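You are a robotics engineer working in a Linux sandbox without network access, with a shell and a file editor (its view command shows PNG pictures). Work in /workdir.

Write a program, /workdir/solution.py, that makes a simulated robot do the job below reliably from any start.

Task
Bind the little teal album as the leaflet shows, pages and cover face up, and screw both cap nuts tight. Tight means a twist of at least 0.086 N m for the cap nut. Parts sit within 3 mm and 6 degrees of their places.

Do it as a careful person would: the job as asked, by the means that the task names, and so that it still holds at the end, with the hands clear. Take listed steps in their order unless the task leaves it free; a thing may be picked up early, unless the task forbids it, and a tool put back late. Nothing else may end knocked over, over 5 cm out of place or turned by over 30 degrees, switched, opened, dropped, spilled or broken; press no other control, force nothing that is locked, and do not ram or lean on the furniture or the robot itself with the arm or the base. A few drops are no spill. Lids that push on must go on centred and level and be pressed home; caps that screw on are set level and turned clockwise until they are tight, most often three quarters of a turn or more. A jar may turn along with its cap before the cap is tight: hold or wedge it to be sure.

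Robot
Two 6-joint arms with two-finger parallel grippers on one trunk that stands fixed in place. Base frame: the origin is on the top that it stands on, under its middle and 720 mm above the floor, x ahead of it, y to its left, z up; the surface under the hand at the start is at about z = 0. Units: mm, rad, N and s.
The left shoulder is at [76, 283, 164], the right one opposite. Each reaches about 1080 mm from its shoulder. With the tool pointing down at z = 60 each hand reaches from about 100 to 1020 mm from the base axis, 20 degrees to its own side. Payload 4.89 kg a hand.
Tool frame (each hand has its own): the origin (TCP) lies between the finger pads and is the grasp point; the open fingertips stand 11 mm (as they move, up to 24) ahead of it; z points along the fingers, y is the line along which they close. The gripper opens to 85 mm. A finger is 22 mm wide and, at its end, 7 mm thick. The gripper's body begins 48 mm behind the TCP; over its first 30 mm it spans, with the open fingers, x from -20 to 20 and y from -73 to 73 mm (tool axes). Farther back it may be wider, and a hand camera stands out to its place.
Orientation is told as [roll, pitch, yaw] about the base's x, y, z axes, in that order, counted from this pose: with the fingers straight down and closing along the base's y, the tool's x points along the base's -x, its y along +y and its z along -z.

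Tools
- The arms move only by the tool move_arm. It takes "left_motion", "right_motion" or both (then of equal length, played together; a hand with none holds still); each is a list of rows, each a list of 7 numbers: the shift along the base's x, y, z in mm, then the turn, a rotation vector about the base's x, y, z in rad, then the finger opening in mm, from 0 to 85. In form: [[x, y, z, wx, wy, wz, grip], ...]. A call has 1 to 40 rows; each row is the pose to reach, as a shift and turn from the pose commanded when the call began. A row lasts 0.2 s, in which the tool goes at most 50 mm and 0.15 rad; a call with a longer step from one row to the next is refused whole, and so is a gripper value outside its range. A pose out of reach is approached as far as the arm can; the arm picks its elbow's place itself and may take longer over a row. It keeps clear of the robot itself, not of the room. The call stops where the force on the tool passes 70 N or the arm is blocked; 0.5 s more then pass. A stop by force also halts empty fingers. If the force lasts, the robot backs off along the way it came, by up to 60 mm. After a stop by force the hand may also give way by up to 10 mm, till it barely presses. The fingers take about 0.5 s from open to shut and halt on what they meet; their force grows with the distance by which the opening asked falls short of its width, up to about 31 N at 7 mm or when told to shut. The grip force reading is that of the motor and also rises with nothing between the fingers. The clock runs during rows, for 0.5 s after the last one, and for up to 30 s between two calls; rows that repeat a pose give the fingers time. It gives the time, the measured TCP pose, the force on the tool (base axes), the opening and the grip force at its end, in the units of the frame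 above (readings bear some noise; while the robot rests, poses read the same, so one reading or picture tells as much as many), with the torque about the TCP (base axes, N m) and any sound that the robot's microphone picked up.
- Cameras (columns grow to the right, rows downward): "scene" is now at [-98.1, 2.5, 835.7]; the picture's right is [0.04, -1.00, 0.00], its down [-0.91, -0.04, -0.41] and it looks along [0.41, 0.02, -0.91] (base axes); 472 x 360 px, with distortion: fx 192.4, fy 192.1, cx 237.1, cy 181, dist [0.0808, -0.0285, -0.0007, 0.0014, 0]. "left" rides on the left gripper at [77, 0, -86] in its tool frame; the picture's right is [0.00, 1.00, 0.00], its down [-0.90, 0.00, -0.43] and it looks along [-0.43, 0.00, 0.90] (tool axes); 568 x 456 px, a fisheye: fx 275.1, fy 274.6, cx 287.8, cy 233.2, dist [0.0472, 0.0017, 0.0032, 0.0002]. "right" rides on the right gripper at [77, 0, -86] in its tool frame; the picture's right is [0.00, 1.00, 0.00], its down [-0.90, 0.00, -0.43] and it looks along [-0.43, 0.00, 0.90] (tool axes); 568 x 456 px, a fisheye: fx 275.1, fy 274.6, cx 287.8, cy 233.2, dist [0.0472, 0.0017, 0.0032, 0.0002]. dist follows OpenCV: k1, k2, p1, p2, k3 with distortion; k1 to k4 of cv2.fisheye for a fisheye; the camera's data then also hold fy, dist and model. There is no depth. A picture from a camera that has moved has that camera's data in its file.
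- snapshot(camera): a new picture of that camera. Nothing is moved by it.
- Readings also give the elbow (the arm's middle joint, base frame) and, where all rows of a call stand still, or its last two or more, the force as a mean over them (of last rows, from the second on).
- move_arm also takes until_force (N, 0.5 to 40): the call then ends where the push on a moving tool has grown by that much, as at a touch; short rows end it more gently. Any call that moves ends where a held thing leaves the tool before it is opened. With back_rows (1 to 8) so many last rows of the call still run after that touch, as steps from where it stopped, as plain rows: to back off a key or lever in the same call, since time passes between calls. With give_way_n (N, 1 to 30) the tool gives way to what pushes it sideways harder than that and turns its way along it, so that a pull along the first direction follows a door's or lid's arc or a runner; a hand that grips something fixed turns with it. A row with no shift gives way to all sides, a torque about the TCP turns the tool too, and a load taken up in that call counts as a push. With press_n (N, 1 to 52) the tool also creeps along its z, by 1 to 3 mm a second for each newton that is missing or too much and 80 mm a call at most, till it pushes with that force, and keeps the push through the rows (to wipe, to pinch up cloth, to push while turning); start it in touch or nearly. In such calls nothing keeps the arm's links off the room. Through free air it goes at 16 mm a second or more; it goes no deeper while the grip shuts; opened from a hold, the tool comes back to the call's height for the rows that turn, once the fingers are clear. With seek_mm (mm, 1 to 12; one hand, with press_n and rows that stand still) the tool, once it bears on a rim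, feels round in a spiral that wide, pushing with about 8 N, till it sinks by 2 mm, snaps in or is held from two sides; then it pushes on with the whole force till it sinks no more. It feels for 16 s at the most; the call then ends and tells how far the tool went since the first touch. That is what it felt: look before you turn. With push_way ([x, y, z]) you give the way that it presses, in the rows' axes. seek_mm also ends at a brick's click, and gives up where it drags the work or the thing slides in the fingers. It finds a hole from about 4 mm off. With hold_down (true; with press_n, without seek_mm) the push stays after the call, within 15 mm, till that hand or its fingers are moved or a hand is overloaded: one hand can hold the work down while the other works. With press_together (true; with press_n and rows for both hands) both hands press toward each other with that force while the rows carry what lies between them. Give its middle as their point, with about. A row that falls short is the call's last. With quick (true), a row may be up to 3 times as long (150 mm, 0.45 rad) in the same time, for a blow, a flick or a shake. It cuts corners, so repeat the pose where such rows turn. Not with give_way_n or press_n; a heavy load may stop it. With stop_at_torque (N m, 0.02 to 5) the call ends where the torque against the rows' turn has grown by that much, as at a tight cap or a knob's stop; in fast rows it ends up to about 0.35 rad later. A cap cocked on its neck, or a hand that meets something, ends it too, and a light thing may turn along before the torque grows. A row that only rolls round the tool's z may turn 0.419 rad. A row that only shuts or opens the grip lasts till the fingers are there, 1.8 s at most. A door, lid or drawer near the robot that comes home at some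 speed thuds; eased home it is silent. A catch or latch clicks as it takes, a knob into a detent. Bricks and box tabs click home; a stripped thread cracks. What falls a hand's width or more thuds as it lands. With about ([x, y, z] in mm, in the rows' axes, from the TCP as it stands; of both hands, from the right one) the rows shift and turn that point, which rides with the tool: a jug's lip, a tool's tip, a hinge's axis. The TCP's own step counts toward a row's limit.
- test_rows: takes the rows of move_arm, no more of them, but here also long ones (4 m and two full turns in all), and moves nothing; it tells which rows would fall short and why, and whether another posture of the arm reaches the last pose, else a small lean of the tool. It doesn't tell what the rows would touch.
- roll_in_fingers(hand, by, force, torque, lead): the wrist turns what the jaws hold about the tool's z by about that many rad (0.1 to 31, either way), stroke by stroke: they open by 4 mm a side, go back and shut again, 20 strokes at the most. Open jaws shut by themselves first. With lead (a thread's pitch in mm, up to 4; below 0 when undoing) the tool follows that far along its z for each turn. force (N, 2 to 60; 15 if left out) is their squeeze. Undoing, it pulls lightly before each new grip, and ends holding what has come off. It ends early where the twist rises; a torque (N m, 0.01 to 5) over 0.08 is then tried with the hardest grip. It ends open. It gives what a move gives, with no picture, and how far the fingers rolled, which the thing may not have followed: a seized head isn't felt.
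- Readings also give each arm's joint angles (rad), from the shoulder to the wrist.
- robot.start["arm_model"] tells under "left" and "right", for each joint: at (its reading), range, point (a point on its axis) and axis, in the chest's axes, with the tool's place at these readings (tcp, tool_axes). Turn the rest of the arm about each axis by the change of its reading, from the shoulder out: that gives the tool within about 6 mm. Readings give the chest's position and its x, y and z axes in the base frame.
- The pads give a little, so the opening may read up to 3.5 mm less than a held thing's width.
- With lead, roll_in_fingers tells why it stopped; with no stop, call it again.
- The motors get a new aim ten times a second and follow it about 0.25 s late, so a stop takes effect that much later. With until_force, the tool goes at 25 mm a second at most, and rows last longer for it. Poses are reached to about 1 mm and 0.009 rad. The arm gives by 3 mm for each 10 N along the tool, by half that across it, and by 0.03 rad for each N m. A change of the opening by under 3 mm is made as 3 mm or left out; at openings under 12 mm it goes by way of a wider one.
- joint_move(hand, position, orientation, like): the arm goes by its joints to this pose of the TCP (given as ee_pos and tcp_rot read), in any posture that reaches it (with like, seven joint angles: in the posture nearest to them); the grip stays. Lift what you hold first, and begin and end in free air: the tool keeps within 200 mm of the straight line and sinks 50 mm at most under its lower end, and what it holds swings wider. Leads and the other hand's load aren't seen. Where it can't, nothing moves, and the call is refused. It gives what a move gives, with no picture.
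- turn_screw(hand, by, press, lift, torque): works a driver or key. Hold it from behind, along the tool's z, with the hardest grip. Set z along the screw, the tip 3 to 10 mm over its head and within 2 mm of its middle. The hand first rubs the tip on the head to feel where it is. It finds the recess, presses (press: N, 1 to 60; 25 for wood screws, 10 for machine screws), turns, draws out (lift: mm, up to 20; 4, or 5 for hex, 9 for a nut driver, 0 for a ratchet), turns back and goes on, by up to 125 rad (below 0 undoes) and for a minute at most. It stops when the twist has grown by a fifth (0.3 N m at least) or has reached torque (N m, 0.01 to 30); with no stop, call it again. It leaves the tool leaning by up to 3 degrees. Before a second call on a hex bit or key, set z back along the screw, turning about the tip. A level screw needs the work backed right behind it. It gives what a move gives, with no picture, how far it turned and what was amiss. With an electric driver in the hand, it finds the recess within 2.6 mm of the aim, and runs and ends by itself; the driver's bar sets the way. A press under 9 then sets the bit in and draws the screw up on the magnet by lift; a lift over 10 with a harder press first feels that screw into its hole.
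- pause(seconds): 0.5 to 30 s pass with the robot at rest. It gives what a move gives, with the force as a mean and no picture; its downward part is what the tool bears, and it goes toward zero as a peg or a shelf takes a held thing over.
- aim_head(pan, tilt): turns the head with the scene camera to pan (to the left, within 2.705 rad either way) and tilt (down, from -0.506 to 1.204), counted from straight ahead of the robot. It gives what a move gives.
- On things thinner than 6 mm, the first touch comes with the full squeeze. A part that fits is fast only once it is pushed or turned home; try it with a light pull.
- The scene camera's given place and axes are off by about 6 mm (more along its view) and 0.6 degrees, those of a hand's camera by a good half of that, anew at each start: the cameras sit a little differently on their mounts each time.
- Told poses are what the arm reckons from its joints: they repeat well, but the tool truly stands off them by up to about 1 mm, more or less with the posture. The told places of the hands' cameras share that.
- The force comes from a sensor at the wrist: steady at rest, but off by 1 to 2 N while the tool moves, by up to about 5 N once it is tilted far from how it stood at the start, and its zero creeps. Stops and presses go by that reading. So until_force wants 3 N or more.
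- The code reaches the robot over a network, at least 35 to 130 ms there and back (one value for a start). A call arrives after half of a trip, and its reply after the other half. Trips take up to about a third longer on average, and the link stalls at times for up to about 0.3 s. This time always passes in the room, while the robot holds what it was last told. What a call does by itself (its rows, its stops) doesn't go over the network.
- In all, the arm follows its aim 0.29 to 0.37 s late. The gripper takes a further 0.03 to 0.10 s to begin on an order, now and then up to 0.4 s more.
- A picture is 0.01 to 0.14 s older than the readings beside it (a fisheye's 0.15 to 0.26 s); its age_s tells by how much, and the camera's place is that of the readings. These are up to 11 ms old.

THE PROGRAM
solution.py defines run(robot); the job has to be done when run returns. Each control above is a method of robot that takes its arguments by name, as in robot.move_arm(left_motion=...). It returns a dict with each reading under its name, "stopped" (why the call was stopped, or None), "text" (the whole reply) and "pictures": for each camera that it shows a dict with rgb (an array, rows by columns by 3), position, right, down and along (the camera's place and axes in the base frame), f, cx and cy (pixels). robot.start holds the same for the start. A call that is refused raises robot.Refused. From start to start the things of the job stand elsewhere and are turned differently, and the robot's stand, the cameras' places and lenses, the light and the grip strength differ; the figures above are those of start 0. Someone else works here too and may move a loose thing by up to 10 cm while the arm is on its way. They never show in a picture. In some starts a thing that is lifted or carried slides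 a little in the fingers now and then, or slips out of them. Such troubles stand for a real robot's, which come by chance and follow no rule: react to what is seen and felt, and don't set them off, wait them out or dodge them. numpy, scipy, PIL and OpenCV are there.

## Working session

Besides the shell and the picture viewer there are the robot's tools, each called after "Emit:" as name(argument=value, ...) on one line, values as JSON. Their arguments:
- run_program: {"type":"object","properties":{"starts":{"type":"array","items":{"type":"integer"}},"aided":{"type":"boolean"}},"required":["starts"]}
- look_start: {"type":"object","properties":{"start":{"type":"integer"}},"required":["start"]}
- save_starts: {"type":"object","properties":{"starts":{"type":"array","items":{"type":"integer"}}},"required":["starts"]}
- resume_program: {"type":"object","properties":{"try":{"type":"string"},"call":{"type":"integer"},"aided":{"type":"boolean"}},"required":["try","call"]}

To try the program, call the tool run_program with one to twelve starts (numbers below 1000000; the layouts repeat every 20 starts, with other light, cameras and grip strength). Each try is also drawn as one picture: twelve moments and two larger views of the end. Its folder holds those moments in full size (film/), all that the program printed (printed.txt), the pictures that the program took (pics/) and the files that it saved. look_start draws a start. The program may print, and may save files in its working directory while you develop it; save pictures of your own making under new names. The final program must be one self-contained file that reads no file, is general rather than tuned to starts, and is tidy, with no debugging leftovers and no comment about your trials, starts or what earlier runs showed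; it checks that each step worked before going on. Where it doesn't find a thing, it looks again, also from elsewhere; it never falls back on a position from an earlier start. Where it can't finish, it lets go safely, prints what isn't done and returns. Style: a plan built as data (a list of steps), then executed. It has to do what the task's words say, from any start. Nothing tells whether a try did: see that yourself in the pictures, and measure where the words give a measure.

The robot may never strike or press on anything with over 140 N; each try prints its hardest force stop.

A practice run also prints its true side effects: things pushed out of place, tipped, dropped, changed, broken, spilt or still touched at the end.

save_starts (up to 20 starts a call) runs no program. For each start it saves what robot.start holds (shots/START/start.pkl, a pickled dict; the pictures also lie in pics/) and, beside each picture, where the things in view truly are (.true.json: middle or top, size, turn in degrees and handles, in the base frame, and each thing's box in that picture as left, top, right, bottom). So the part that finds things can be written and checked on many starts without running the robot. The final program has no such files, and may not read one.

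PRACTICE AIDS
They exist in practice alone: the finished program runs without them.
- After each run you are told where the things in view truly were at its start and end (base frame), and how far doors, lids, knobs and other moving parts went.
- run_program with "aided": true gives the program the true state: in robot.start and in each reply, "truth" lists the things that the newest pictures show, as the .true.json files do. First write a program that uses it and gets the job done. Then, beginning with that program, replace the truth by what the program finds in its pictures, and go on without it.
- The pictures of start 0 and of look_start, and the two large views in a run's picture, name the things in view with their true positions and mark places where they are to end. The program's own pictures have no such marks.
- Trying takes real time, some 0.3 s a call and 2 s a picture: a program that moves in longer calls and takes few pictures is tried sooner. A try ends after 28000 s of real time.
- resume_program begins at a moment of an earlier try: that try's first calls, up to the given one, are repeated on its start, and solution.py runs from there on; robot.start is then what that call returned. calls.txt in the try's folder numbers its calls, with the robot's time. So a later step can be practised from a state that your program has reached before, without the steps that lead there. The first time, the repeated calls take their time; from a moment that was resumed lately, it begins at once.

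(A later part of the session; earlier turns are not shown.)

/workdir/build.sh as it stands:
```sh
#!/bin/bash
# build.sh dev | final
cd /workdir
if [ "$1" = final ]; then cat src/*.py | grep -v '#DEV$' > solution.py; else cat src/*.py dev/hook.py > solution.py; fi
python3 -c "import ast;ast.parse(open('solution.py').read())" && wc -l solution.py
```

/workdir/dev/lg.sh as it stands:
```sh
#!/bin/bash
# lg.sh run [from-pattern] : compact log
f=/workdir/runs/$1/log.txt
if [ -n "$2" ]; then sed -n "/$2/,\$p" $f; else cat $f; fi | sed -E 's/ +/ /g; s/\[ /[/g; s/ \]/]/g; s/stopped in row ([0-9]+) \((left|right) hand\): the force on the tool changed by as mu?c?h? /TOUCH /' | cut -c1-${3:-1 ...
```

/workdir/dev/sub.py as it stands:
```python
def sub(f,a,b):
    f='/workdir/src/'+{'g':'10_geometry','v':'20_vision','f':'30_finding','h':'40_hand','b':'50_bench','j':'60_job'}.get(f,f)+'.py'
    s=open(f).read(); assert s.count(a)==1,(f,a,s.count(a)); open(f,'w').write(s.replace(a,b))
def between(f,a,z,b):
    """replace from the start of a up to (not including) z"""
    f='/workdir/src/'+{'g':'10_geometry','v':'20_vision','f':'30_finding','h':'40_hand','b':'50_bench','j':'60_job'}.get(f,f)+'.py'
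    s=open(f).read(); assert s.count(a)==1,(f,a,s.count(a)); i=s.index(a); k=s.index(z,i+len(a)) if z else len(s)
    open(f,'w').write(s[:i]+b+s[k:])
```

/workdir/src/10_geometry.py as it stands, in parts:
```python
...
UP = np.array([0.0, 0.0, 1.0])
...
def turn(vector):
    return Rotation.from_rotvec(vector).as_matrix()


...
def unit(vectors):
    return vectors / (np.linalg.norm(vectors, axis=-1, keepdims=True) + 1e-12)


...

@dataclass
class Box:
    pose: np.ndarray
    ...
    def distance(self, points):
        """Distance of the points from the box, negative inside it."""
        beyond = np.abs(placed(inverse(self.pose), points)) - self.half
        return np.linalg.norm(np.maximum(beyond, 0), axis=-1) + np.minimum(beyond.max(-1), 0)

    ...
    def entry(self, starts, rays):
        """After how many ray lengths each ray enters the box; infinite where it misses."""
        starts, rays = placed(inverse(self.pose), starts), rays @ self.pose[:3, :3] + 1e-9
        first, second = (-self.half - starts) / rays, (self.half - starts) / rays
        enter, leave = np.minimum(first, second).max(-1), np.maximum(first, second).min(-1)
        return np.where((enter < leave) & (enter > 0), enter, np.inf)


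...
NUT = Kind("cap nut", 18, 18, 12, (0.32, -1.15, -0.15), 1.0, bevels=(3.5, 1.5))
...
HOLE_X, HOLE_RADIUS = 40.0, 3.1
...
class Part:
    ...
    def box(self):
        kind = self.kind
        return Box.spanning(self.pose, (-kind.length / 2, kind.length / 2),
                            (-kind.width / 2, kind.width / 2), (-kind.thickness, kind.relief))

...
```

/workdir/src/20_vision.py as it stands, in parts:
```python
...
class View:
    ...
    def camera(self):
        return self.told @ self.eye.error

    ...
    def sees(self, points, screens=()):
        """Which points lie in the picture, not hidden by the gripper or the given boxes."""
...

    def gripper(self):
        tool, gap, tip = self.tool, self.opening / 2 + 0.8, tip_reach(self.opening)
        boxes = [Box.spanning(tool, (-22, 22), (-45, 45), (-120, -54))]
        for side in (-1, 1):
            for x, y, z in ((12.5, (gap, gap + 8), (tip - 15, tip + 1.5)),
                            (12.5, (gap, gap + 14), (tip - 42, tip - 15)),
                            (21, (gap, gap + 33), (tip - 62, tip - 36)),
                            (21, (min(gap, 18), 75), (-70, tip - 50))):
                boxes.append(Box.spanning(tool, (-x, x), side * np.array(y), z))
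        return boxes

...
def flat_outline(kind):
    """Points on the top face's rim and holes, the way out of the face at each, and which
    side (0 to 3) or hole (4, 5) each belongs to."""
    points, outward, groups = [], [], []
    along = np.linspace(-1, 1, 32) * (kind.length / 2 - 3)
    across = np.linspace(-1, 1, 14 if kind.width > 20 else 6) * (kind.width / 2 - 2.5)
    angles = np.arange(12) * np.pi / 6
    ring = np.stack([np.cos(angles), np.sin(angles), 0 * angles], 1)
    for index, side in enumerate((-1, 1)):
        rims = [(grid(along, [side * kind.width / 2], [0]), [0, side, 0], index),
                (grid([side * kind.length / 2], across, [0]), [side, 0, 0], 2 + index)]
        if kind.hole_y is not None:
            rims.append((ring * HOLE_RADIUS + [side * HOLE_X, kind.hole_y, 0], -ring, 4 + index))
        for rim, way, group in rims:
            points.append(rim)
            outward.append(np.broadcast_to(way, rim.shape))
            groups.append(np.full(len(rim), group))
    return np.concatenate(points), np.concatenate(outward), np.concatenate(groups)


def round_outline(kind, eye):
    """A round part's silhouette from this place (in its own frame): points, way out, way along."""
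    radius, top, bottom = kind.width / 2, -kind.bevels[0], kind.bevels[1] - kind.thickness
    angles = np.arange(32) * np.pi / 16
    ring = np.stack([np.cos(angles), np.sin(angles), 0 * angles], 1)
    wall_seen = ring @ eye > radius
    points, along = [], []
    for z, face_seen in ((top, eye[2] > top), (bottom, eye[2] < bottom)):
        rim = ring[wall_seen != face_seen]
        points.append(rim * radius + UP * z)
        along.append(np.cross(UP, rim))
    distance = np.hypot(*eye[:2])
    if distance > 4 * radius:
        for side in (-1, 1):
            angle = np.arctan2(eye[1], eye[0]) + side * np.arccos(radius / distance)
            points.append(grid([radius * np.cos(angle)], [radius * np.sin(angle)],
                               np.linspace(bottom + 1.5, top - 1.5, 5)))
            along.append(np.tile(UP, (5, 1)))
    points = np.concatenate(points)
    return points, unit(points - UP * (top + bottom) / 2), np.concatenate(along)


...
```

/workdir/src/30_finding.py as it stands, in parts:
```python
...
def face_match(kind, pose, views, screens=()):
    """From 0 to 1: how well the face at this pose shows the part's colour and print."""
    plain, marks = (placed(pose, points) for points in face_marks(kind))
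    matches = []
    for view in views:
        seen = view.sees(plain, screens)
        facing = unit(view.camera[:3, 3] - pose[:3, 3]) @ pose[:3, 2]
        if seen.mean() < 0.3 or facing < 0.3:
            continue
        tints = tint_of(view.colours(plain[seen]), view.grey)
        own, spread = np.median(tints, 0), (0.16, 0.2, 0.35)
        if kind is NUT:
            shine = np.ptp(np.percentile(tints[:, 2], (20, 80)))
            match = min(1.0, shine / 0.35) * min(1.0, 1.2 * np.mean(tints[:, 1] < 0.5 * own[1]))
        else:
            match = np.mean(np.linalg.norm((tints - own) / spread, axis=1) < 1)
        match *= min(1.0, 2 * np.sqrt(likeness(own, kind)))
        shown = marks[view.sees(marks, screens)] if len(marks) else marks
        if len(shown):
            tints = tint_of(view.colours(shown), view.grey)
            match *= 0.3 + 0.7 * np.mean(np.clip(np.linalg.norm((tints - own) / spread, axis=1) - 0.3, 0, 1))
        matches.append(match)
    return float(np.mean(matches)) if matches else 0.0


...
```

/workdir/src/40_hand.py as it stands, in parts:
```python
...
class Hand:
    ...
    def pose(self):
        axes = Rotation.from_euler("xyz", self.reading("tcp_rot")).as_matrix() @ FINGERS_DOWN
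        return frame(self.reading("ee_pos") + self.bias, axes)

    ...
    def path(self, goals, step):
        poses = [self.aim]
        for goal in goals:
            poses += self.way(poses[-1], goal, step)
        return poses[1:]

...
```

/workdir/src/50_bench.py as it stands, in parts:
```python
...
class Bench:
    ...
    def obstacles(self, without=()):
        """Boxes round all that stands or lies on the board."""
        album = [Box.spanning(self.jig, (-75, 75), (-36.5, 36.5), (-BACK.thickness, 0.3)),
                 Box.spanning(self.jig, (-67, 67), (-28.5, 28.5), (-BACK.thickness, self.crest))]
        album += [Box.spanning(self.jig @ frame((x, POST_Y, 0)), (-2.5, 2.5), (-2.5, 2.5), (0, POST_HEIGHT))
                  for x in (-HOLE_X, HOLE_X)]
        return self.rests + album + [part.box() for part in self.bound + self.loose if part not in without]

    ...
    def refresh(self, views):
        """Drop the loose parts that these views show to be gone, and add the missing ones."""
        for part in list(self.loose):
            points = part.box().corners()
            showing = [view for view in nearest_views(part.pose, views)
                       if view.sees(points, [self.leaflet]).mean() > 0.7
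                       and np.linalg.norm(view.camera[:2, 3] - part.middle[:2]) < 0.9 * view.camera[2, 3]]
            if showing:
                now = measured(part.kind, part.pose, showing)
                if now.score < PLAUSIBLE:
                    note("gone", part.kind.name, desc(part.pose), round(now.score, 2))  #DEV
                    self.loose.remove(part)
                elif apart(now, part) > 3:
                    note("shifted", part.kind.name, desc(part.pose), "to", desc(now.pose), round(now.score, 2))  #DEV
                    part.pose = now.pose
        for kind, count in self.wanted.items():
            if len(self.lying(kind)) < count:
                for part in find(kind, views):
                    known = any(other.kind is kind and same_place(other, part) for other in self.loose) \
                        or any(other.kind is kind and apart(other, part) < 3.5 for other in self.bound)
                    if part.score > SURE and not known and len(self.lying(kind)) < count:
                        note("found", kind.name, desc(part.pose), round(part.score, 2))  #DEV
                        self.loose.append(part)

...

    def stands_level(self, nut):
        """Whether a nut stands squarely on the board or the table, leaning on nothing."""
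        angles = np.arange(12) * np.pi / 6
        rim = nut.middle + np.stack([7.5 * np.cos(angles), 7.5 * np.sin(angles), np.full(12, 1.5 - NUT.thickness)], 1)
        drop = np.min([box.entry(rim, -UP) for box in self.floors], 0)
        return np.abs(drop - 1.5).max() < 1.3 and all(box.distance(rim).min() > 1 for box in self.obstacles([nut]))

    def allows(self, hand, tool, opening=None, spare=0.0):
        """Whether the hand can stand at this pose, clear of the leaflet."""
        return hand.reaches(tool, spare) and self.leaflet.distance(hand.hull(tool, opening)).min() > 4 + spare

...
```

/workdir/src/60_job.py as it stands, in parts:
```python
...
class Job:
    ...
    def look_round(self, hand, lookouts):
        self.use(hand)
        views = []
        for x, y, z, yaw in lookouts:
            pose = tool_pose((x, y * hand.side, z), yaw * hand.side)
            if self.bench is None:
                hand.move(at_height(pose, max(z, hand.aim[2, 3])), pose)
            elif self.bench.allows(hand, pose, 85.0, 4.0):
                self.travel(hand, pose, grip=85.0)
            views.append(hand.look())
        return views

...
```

View /workdir/m.png

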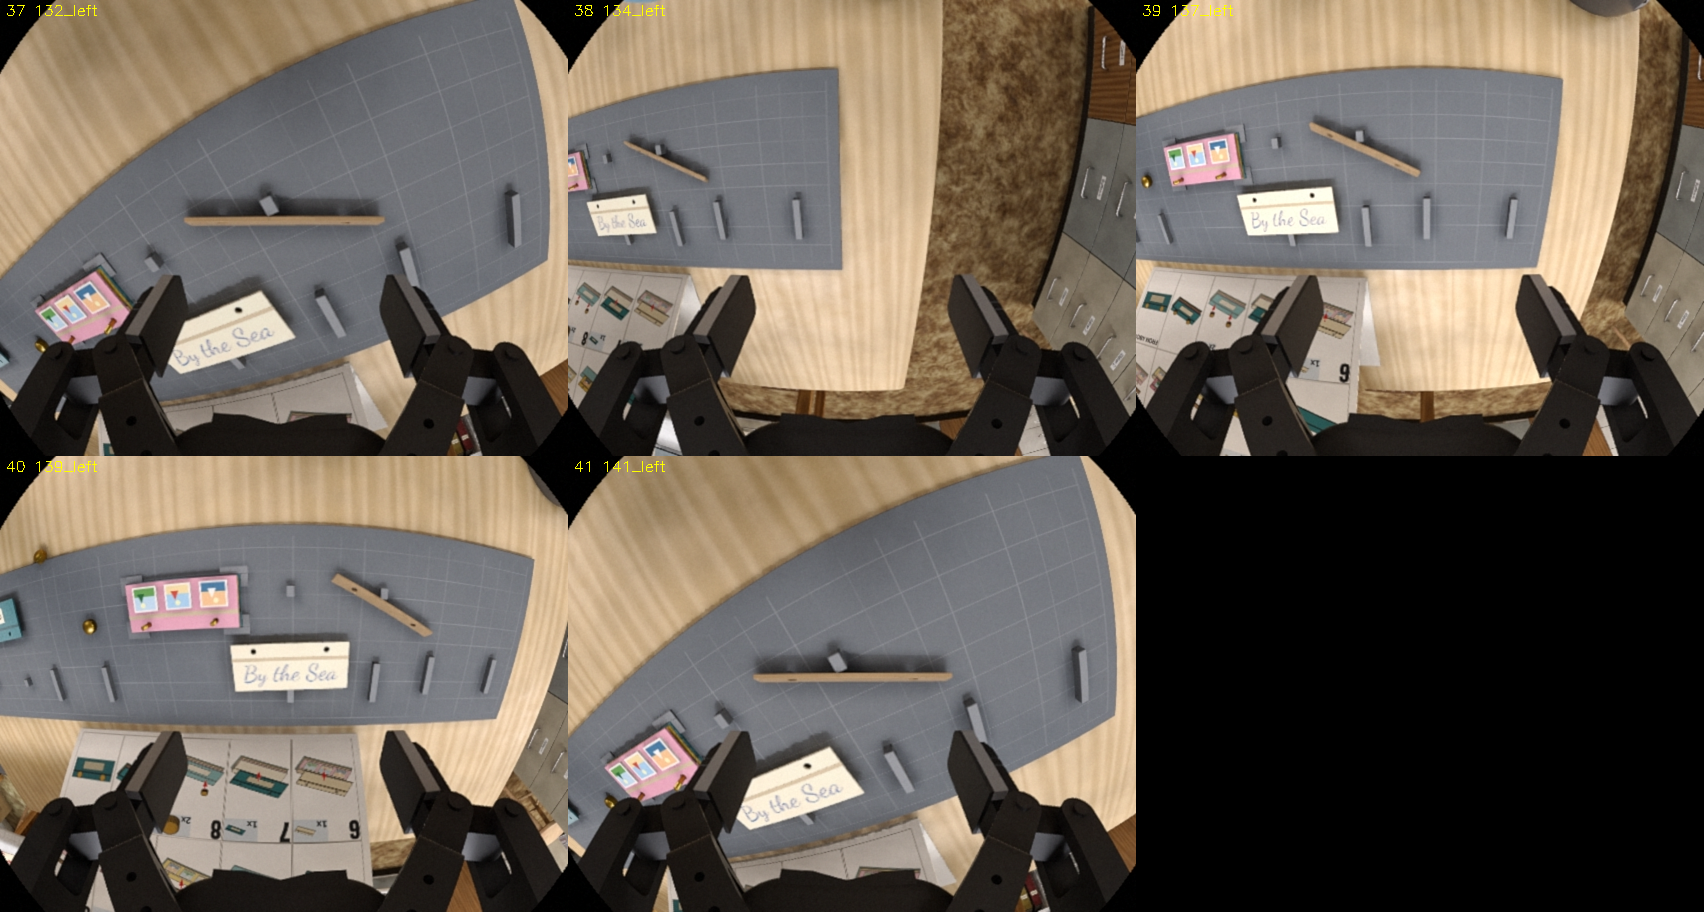

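```bash
cd /workdir && dev/lg.sh 027_start0 "yellow page onto" 170 | head -12; echo; dev/lg.sh 027_start1 "spacer strip onto" 170 | head -24; echo;  dev/lg.sh 027_start1 "cream page onto" 170 | head -22; echo; dev/lg.sh 027_start1 "second cap" 170 | head -34
```

```text
[14] ===== thread the yellow page onto the posts
 <cp 0 t=75.2>
[15] inspect yellow page [367.44 -147.66 17.79] hd -104.70 lean [8.1 0.3] 0.94
[15] grasp [363.48 -165.15 30.76] hd -104.70 lean [8.1 0.3] open 64.0 grounded False cost 0.23
[16] last look [368.64 -148.15 17.21] hd -97.97 lean [8.1 -0.1] 0.03
[16] gone yellow page [367.44 -147.66 17.79] hd -104.70 lean [8.1 0.3] 0.03
[16] found yellow page [336.78 -143.88 17.9] hd -97.77 lean [8.1 -0.5] 0.96
[16] MISHAP the yellow page has moved
 <cp 1 t=104.5>
[17] inspect yellow page [336.61 -144.16 18.11] hd -97.78 lean [8.4 0.3] 0.96
[17] grasp [335.62 -154.23 32.1] hd -97.78 lean [8.4 0.3] open 64.0 grounded False cost 0.14
[18] last look [336.55 -144. 17.8] hd -97.79 lean [8.2 -0.5] 0.86

[21] ===== thread the spacer strip onto the posts
 <cp 1 t=131.5>
[23] gone cap nut [209.82 -157.55 12.83] hd 0.00 lean [0. 0.] 0.0
[23] inspect spacer strip [215.31 -206.43 8.16] hd -60.84 lean [-1. -6.5] 0.97
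[23] grasp [203.12 -188.75 29.05] hd -61.69 lean [-9. -10.9] open 22.0 grounded True cost 0.95
[24] last look [215.26 -206.23 8.52] hd -60.83 lean [-0.7 -7.] 1.0
[24] feel None [202.96 -188.11 32.9] hd -61.68 lean [-8.9 -10.3] [-0.6, 0.1, 0.0]
[24] feel TOUCH [203.66 -188.71 28.8] hd -61.68 lean [-8.9 -10.4] [-0.8, 0.1, 0.7]
[24] gripped opening 14.1 force 18.1 [-0.4, 0.2, 0.5] short -0.34
[25] in hand [-16.01 0.07 -24.45] hd 179.42 lean [-0.1 -9.] 0.8 was [-15.9 0. -24.88] hd -179.89 lean [-0.1 -8.9] opening 14.1
[26] in hand [-15.84 0.04 -24.36] hd 179.33 lean [-0.1 -9.] 0.79 was [-16.01 0.07 -24.45] hd 179.42 lean [-0.1 -9.] opening 14.1
[27] in hand [-15.88 0.02 -24.39] hd 179.43 lean [-0.1 -9.] 0.81 was [-15.84 0.04 -24.36] hd 179.33 lean [-0.1 -9.] opening 14.1
[27] line up [0.32 -0.13 -0.19 -0.06 -0.13 -0.55] nudge [0. 0. 0.]
[27] feel TOUCH [319.36 -46.31 49.7] hd -89.30 lean [-9.2 0.] [0.0, -0.3, 1.3]
[28] in hand [-15.85 0.03 -24.33] hd 179.47 lean [-0.1 -8.9] 0.72 was [-15.88 0.02 -24.39] hd 179.43 lean [-0.1 -9.] opening 14.1
[28] lowered [319.39 -65.76 28.24] hd -89.85 lean [-0.3 -0.1] holes [-39.49 19.53 19.31 40.5 19.95 19.77]
[29] seated? [319.77 -65.62 27.98] hd -90.17 lean [-0.7 1.6] 0.9 rise [13.83 14.74]
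[29] feel TOUCH [320.06 -64.81 51.5] hd 89.87 lean [-0.3 0.] [-0.5, -0.5, 1.2]
[29] MISHAP the spacer strip does not lie down on the stack
 <cp 2 t=178.6>
[30] seated? [319.42 -65.01 13.99] hd -90.03 lean [0.1 1.6] 0.92 rise [0.37 0.2]
[30] ===== thread the pink page onto the posts
 <cp 3 t=188.5>
[31] inspect pink page [425.21 290. 13.62] hd 167.36 lean [8.5 -0.4] 0.99

[48] ===== thread the cream page onto the posts
 <cp 5 t=276.5>
[49] inspect cream page [359.48 151.7 16.47] hd 136.05 lean [11.6 -11.6] 1.0
[49] grasp [361.03 150.6 27.47] hd 136.05 lean [6.2 6.4] open 64.0 grounded True cost 2.76
[50] last look [359.47 151.34 16.65] hd 136.09 lean [11.8 -11.7] 1.0
[50] feel None [361.03 149.72 31.2] hd 135.94 lean [6.1 6.5] [0.1, -0.4, 0.2]
[50] feel TOUCH [360.93 150.82 25.4] hd 135.94 lean [6.2 6.4] [0.2, -0.3, 0.3]
[50] gripped opening 53.6 force 17.6 [-0.8, 0.7, 3.7] short -1.97
[51] in hand [0.08 0.1 -11.71] hd -179.69 lean [16.3 -9.] 0.94 was [-0.28 0. -11.84] hd -179.91 lean [16.4 -9.1] opening 53.6
[51] MISHAP the cream page sits askew in the fingers
 <cp 6 t=296.4>
[51] lay down cream page [310.66 235.46 8.2] hd 89.87 lean [0. 0.] on edge False
[51] feel TOUCH [313.63 233.32 35.8] hd 87.01 lean [9.3 16.2] [0.0, -0.5, 0.7]
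[52] inspect cream page [310.28 235.19 8.2] hd 90.02 lean [-0. 0.] 1.0
[52] grasp [310.28 231.92 27.51] hd 90.02 lean [9.2 0.] open 64.0 grounded True cost 1.6
[53] last look [310.43 235.17 8.49] hd 90.05 lean [-0.5 0.4] 1.0
[53] feel None [309.93 231.02 31.8] hd 89.99 lean [9.3 -0.] [0.3, -0.7, 0.3]
[53] feel TOUCH [309.93 232.02 25.4] hd 89.99 lean [9.3 -0.] [0.3, -0.1, 1.1]
[53] gripped opening 55.7 force 17.1 [-0.4, -0.4, 3.7] short -2.1
[54] in hand [-0.3 0.15 -19.81] hd 179.97 lean [-0.2 -9.2] 0.91 was [-0.39 0. -19.71] hd -179.96 lean [-0. -9.2] opening 55.7
[55] in hand [-0.09 0.03 -19.81] hd 179.96 lean [-0.5 -9.3] 0.93 was [-0.3 0.15 -19.81] hd 179.97 lean [-0.2 -9.2] opening 55.7
[56] in hand [-0.07 0.06 -19.85] hd 179.97 lean [-0.8 -9.3] 0.96 was [-0.09 0.03 -19.81] hd 179.96 lean [-0.5 -9.3] opening 55.7

[73] ===== screw the second cap nut tight
 <cp 9 t=413.6>
[76] found cap nut [209.91 -157.32 13.72] hd -0.00 lean [0. 0.] 0.9
[78] inspect cap nut [209.44 -157.65 12.2] hd -0.00 lean [0. -0.] 0.9
[78] grasp [206.01 -157.65 28.94] hd 180.00 lean [0. -8.6] open 26.0 grounded False cost 2.19
[79] last look [208.75 -157.88 12.04] hd -0.00 lean [0. 0.] 0.76
[79] feel None [206.06 -157.71 33.3] hd -179.89 lean [0.1 -8.5] [-0.8, -0.1, 0.3]
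[79] feel None [205.86 -158.01 29.2] hd -179.89 lean [0.1 -8.5] [-0.6, -0.2, 0.4]
[79] gripped opening 18.1 force 18.8 [-0.9, 0.2, 0.3] short 0.27
[80] in hand [0.34 0. -17.65] hd -0.00 lean [-0.1 8.5] 0.9 was [0.9 0. -17.42] hd -0.00 lean [-0.1 8.5] opening 18.1
[80] MISHAP the cap nut has to be stood level first
 <cp 10 t=444.8>
[80] lay down cap nut [249.69 -184.4 18.2] hd -90.13 lean [0. 0.] on edge False
[80] feel TOUCH [250.16 -181.21 35.7] hd 89.93 lean [-8.6 0.] [-0.6, -0.9, 0.1]
[82] inspect cap nut [250.02 -183.98 18.2] hd -90.13 lean [-0. -0.] 0.92
[82] grasp [250.02 -183.98 33.26] hd -150.00 lean [0. -0.] open 26.0 grounded False cost 0.0
[83] last look [250.23 -183.86 17.69] hd -90.13 lean [-0. -0.] 0.93
[83] feel None [249.86 -183.71 37.] hd -149.86 lean [-0.1 -0.1] [-0.5, -0.7, 0.4]
[83] feel None [250.16 -183.81 32.9] hd -149.86 lean [-0.1 -0.1] [-0.5, -0.2, 0.8]
[83] gripped opening 17.7 force 19.6 [-0.6, 0.0, 0.7] short -0.36
[83] MISHAP the right hand was stopped: stopped in row 6 (right hand): the held thing left the tool; the commanded pose is now the measured one
 <cp 11 t=479.2>
[84] found cap nut [250.12 -183.49 16.19] hd -0.00 lean [-0. -0.] 1.0
[86] inspect cap nut [249.81 -183.69 18.2] hd -0.00 lean [-0. -0.] 0.93
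[86] grasp [249.81 -183.69 33.26] hd -150.00 lean [0. -0.] open 26.0 grounded False cost 0.0
[87] last look [249.97 -183.8 17.41] hd -0.00 lean [-0. -0.] 0.81
[87] feel None [249.36 -183.11 37.7] hd -149.98 lean [-0.2 0.] [-0.6, -0.6, 0.4]
[87] feel None [249.56 -183.51 33.3] hd -149.98 lean [-0.2 0.] [-0.4, -0.3, 0.7]
[87] gripped opening 17.7 force 18.7 [-0.7, -0.1, 0.5] short 0.04
[88] in hand [-0.15 0.11 -15.15] hd -0.00 lean [0.1 -0.1] 0.93 was [-0.06 0. -15.1] hd -0.00 lean [0.1 -0.1] opening 17.7
[89] in hand [-0.21 0.13 -15.19] hd -0.00 lean [0.1 -0.1] 0.95 was [-0.15 0.11 -15.15] hd -0.00 lean [0.1 -0.1] opening 17.7
[90] post [0.74 -0.23 -0.] 0.93
[91] in hand [-0.08 0.16 -15.14] hd -0.00 lean [0.1 -0.1] 0.76 was [-0.21 0.13 -15.19] hd -0.00 lean [0.1 -0.1] opening 17.7
[91] line up [0.43 0.19 -0.25] nudge [0. 0. 0.]
```

```bash
cd /workdir && dev/lg.sh 027_start15 "yellow page onto" 150 | grep -vE "line up|feel None" | head -80
```

```text
[14] ===== thread the yellow page onto the posts
 <cp 0 t=74.7>
[15] inspect yellow page [374.16 -158.21 14.68] hd -38.70 lean [11.5 -9.7] 0.98
[15] grasp [403.23 -181.18 27.25] hd 141.30 lean [5.5 6.8] open 64.0 grounded True cost 3.87
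[16] last look [374.17 -158.29 15.41] hd -38.65 lean [12. -9.8] 0.98
[16] feel TOUCH [403.41 -181.05 25.6] hd 141.73 lean [5.9 6.8] [0.3, -0.7, 0.9]
[16] gripped opening 54.3 force 5.8 [0.1, -0.7, 4.2] short -2.01
[17] in hand [-35.17 0.06 -18.28] hd -0.34 lean [14.9 -8.9] 0.94 was [-35.28 0. -18.37] hd -0.34 lean [15.1 -9.] opening 54.3
[17] MISHAP the yellow page sits askew in the fingers
 <cp 1 t=122.0>
[17] lay down yellow page [309.7 -175.91 8.] hd -90.04 lean [0. 0.] on edge False
[17] MISHAP the right hand was stopped: stopped in row 8 (right hand): the held thing left the tool; the commanded pose is now the measured one
 <cp 2 t=124.3>
[18] shifted spacer strip [215.03 -249.1 13.14] hd -45.83 lean [-1.3 -9.9] to [213.23 -249.52 13.73] hd -44.30 lean [0.4 -10.9] 0.92
[18] found yellow page [351.56 -167.21 8.07] hd -63.37 lean [-0.7 0.] 0.99
[19] inspect yellow page [351.68 -167.27 8.] hd -63.36 lean [-0. -0.] 0.98
[19] grasp [356.73 -177.35 27.3] hd 116.64 lean [8.2 4.1] open 64.0 grounded True cost 1.7
[20] last look [351.78 -167.23 8.19] hd -63.34 lean [-0.3 -0.6] 0.86
[20] feel TOUCH [357.41 -176.65 25.3] hd 116.69 lean [8. 4.] [-0.2, 0.3, 1.0]
[20] gripped opening 55.5 force 20.0 [-1.1, 0.3, 3.6] short -2.04
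[21] in hand [-8.24 0.04 -20.82] hd -0.06 lean [0.1 -9.3] 0.92 was [-8.58 0. -21.1] hd 0.08 lean [0. -9.] opening 55.5
[22] in hand [-8.22 0.02 -20.83] hd -0.06 lean [0.3 -9.5] 0.92 was [-8.24 0.04 -20.82] hd -0.06 lean [0.1 -9.3] opening 55.5
[23] in hand [-8.23 0.01 -20.87] hd -0.08 lean [0.4 -9.5] 0.92 was [-8.22 0.02 -20.83] hd -0.06 lean [0.3 -9.5] opening 55.5
[24] in hand [-8.27 0.04 -20.9] hd -0.05 lean [0.4 -9.5] 0.82 was [-8.23 0.01 -20.87] hd -0.08 lean [0.4 -9.5] opening 55.5
[24] lowered [299.6 -15.5 13.41] hd -90.09 lean [-0.1 0.2] holes [-39.74 19.49 4.07 40.26 19.49 4.22]
[25] seated? [299.57 -15.7 11.55] hd -90.23 lean [-0.5 0.6] 0.94 rise [-0.25 0.5]
[25] ===== thread the spacer strip onto the posts
 <cp 3 t=163.0>
[27] inspect spacer strip [290.85 204.04 19.53] hd -115.84 lean [-0.1 -0.] 1.0
[27] grasp [297.82 218.48 38.09] hd -115.84 lean [-0.1 -0.] open 22.0 grounded False cost 0.25
[28] last look [290.73 203.94 19.97] hd -115.87 lean [-0.7 -0.5] 1.0
[28] gripped opening 14.1 force 21.4 [0.2, -0.4, 0.7] short 0.04
[29] in hand [-16.16 0.27 -18.93] hd 179.78 lean [0. 0.3] 0.9 was [-15.89 0. -18.69] hd 179.62 lean [-0. 0.2] opening 14.1
[30] in hand [-16.44 0.29 -18.65] hd 179.93 lean [-0. 0.2] 0.89 was [-16.16 0.27 -18.93] hd 179.78 lean [0. 0.3] opening 14.1
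[31] in hand [-16.18 0.28 -18.74] hd 179.86 lean [-0. 0.3] 0.83 was [-16.44 0.29 -18.65] hd 179.93 lean [-0. 0.2] opening 14.1
[32] in hand [-16.43 0.29 -18.59] hd 179.88 lean [-0. 0.2] 0.78 was [-16.18 0.28 -18.74] hd 179.86 lean [-0. 0.3] opening 14.1
[33] in hand [-16.27 0.33 -18.71] hd 179.85 lean [-0. 0.3] 0.83 was [-16.43 0.29 -18.59] hd 179.88 lean [-0. 0.2] opening 14.1
[34] in hand [-16.22 0.29 -18.79] hd 179.88 lean [-0. 0.2] 0.78 was [-16.27 0.33 -18.71] hd 179.85 lean [-0. 0.3] opening 14.1
[35] in hand [-16.22 0.33 -18.81] hd 179.83 lean [-0. 0.2] 0.75 was [-16.22 0.29 -18.79] hd 179.88 lean [-0. 0.2] opening 14.1
[35] lowered [319.85 -15.77 20.7] hd 89.72 lean [-0.3 0.1] holes [40.04 19.86 11.89 -39.96 20.13 11.52]
[36] seated? [319.96 -15.82 14.13] hd -90.16 lean [-0.2 1.4] 0.93 rise [-0.03 0.29]
[36] ===== thread the pink page onto the posts
 <cp 4 t=216.4>
[37] inspect pink page [417.76 348.64 13.98] hd -180.00 lean [11.7 -0.1] 1.0
[37] grasp [457.52 346.46 30.99] hd -177.99 lean [7.4 14.8] open 64.0 grounded True cost 1.52
[38] last look [417.69 349.04 13.93] hd -179.98 lean [11.5 -0.1] 0.99
[38] feel TOUCH [457.24 347.07 29.9] hd -177.77 lean [7.6 14.7] [1.3, 0.0, 1.3]
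[38] gripped opening 55.5 force 20.8 [0.9, 0.0, 0.6] short -1.18
[38] MISHAP the left hand was stopped: stopped in row 7 (left hand): the held thing left the tool; the commanded pose is now the measured one
 <cp 5 t=236.7>
[39] found pink page [419.2 350.28 14.24] hd 179.59 lean [12.7 -0.1] 1.0
[40] inspect pink page [419.02 350.55 14.02] hd 179.54 lean [12.1 -0.3] 0.98
[40] grasp [458.78 347.96 31.14] hd -178.38 lean [7.8 14.7] open 64.0 grounded True cost 1.66
[41] last look [419.12 350.35 13.95] hd 179.63 lean [12.3 -0.1] 0.97
[41] feel TOUCH [458.14 347.77 29.7] hd -178.28 lean [7.7 14.6] [0.9, 0.0, 1.5]
[41] gripped opening 55.5 force 21.1 [0.4, 0.3, 0.8] short -1.47
[42] in hand [-34.93 -0.03 -26.79] hd -179.70 lean [4. -14.7] 0.78 was [-34.41 0. -26.88] hd 179.92 lean [4.3 -15.] opening 55.5
[43] in hand [-33.88 -0.18 -27.52] hd -179.68 lean [3.8 -15.] 0.75 was [-34.93 -0.03 -26.79] hd -179.70 lean [4. -14.7] opening 55.5
[44] in hand [-33.85 -0.26 -27.84] hd -179.61 lean [3.6 -15.1] 0.85 was [-33.88 -0.18 -27.52] hd -179.68 lean [3.8 -15.] opening 55.5
[45] in hand [-33.92 -0.28 -27.98] hd -179.56 lean [3.5 -15.3] 0.71 was [-33.85 -0.26 -27.84] hd -179.61 lean [3.6 -15.1] opening 55.5
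[45] lowered [299.61 -15.57 21.59] hd -90.05 lean [0.4 -0.2] holes [-40.14 19.73 12.96 39.86 19.78 12.36]
[46] seated? [299.96 -15.41 16.87] hd -90.10 lean [-0.1 0.5] 0.93 rise [0.65 0.73]
[46] ===== thread the spacer strip onto the posts
 <cp 6 t=278.2>
[47] shifted spacer strip [213.23 -249.52 13.73] hd -44.30 lean [0.4 -10.9] to [211.28 -250.76 13.97] hd -40.29 lean [-1. -10.6] 0.96
[48] inspect spacer strip [211.34 -251.2 13.41] hd -40.73 lean [-0.4 -10.] 0.92
[48] grasp [221.18 -259.46 33.83] hd 139.27 lean [8.3 9.7] open 22.0 grounded False cost 1.39
[49] last look [211.23 -250.92 13.39] hd -40.77 lean [-3.9 -8.] 0.92
[49] gripped opening 14.1 force 21.6 [0.2, 0.4, -0.2] short 0.15
[50] in hand [-8.22 -0.04 -22.67] hd -0.02 lean [6. -20.8] 0.81 was [-8.11 0. -22.93] hd -0.16 lean [6. -20.7] opening 14.1
[51] in hand [-7.97 -0.09 -22.71] hd -0.01 lean [5.9 -20.8] 0.81 was [-8.22 -0.04 -22.67] hd -0.02 lean [6. -20.8] opening 14.1
[52] in hand [-7.85 -0.1 -22.75] hd 0.10 lean [5.9 -20.8] 0.81 was [-7.97 -0.09 -22.71] hd -0.01 lean [5.9 -20.8] opening 14.1
[53] in hand [-7.9 -0.11 -22.84] hd 0.09 lean [5.8 -20.8] 0.77 was [-7.85 -0.1 -22.75] hd 0.10 lean [5.9 -20.8] opening 14.1
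[54] in hand [-7.89 -0.1 -22.87] hd 0.10 lean [5.8 -20.9] 0.8 was [-7.9 -0.11 -22.84] hd 0.09 lean [5.8 -20.8] opening 14.1
[55] in hand [-7.86 -0.11 -22.84] hd 0.03 lean [5.7 -20.9] 0.74 was [-7.89 -0.1 -22.87] hd 0.10 lean [5.8 -20.9] opening 14.1
[55] lowered [319.9 -15.24 29.37] hd 89.74 lean [0.2 0.] holes [39.97 19.67 20.06 -40.03 19.91 20.28]
[56] seated? [320.5 -14.78 19.74] hd -89.80 lean [0.5 0.3] 0.95 rise [0.92 0.16]
[56] ===== thread the cream page onto the posts
 <cp 7 t=339.8>
[57] inspect cream page [377.5 182.09 16.12] hd 32.30 lean [8.4 -0.3] 0.97
```

```bash
cd /workdir && cat > /tmp/ed.py <<'E'
import sys; sys.path.insert(0,'/workdir/dev')
from sub import *
sub('v','''    def gripper(self):''','''    def facing(self, pose):
        """How squarely the face at this pose is turned to the camera, from -1 to 1."""
        return unit(self.camera[:3, 3] - pose[:3, 3]) @ pose[:3, 2]

    def gripper(self):''')
sub('f','''        facing = unit(view.camera[:3, 3] - pose[:3, 3]) @ pose[:3, 2]
        if seen.mean() < 0.3 or facing < 0.3:''','''        if seen.mean() < 0.3 or view.facing(pose) < 0.3:''')
sub('b','''                       if view.sees(points, [self.leaflet]).mean() > 0.7
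''','''                       if view.sees(points, [self.leaflet]).mean() > 0.7 and view.facing(part.pose) > 0.45
''')
sub('j','''        views = []
        for turned in (np.pi / 2, 0) if part.kind.width < 30 else (0,):
''','''        views, side = [], np.copysign(np.pi / 2, -part.pose[:3, 2] @ turn(UP * yaw)[:, 1])
        for turned in (side, 0) if part.kind.width < 30 else (0,):
''')
between('b','    def stands_level(self, nut):','    def allows(','''    def stands_level(self, nut):
        """Whether a nut stands squarely on the board or the table, leaning on nothing."""
        foot = nut.middle + UP * (1.5 - NUT.thickness)
        drops = [np.min([box.entry(foot + radius * ring(12), -UP) for box in self.floors], 0) for radius in (1.5, 7.5)]
        return np.abs(drops[0] - 1.5).max() < 1.3 and drops[1].min() > 0.2 \\
            and all(box.distance(foot + 7.5 * ring(12)).min() > 1 for box in self.floors + self.obstacles([nut]))

''')
sub('b','''        drops = [np.min([box.entry(foot + radius * ring(12), -UP) for box in self.floors], 0) for radius in (1.5, 7.5)]
        return np.abs(drops[0] - 1.5).max() < 1.3 and drops[1].min() > 0.2 \\
            and all(box.distance(foot + 7.5 * ring(12)).min() > 1 for box in self.floors + self.obstacles([nut]))
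''','''        drop = np.min([box.entry(foot + 1.5 * ring(12), -UP) for box in self.floors], 0)
        return np.abs(drop - 1.5).max() < 1.3 \\
            and all(box.distance(foot + 7.5 * ring(12)).min() > 0.2 for box in self.floors + self.obstacles([nut]))
''')
sub('g','''@dataclass
class Box:''','''def ring(count):
    angles = np.arange(count) * 2 * np.pi / count
    return np.stack([np.cos(angles), np.sin(angles), 0 * angles], 1)


@dataclass
class Box:''')
sub('v','''    angles = np.arange(12) * np.pi / 6
    ring = np.stack([np.cos(angles), np.sin(angles), 0 * angles], 1)
''','')
sub('v','rims.append((ring * HOLE_RADIUS + [side * HOLE_X, kind.hole_y, 0], -ring, 4 + index))','rims.append((ring(12) * HOLE_RADIUS + [side * HOLE_X, kind.hole_y, 0], -ring(12), 4 + index))')
sub('v','''    angles = np.arange(32) * np.pi / 16
    ring = np.stack([np.cos(angles), np.sin(angles), 0 * angles], 1)
    wall_seen = ring @ eye > radius
''','''    wall_seen = ring(32) @ eye > radius
''')
sub('v','rim = ring[wall_seen != face_seen]','rim = ring(32)[wall_seen != face_seen]')
E
python3 /tmp/ed.py && ./build.sh dev
```

```text
1566 solution.py
```

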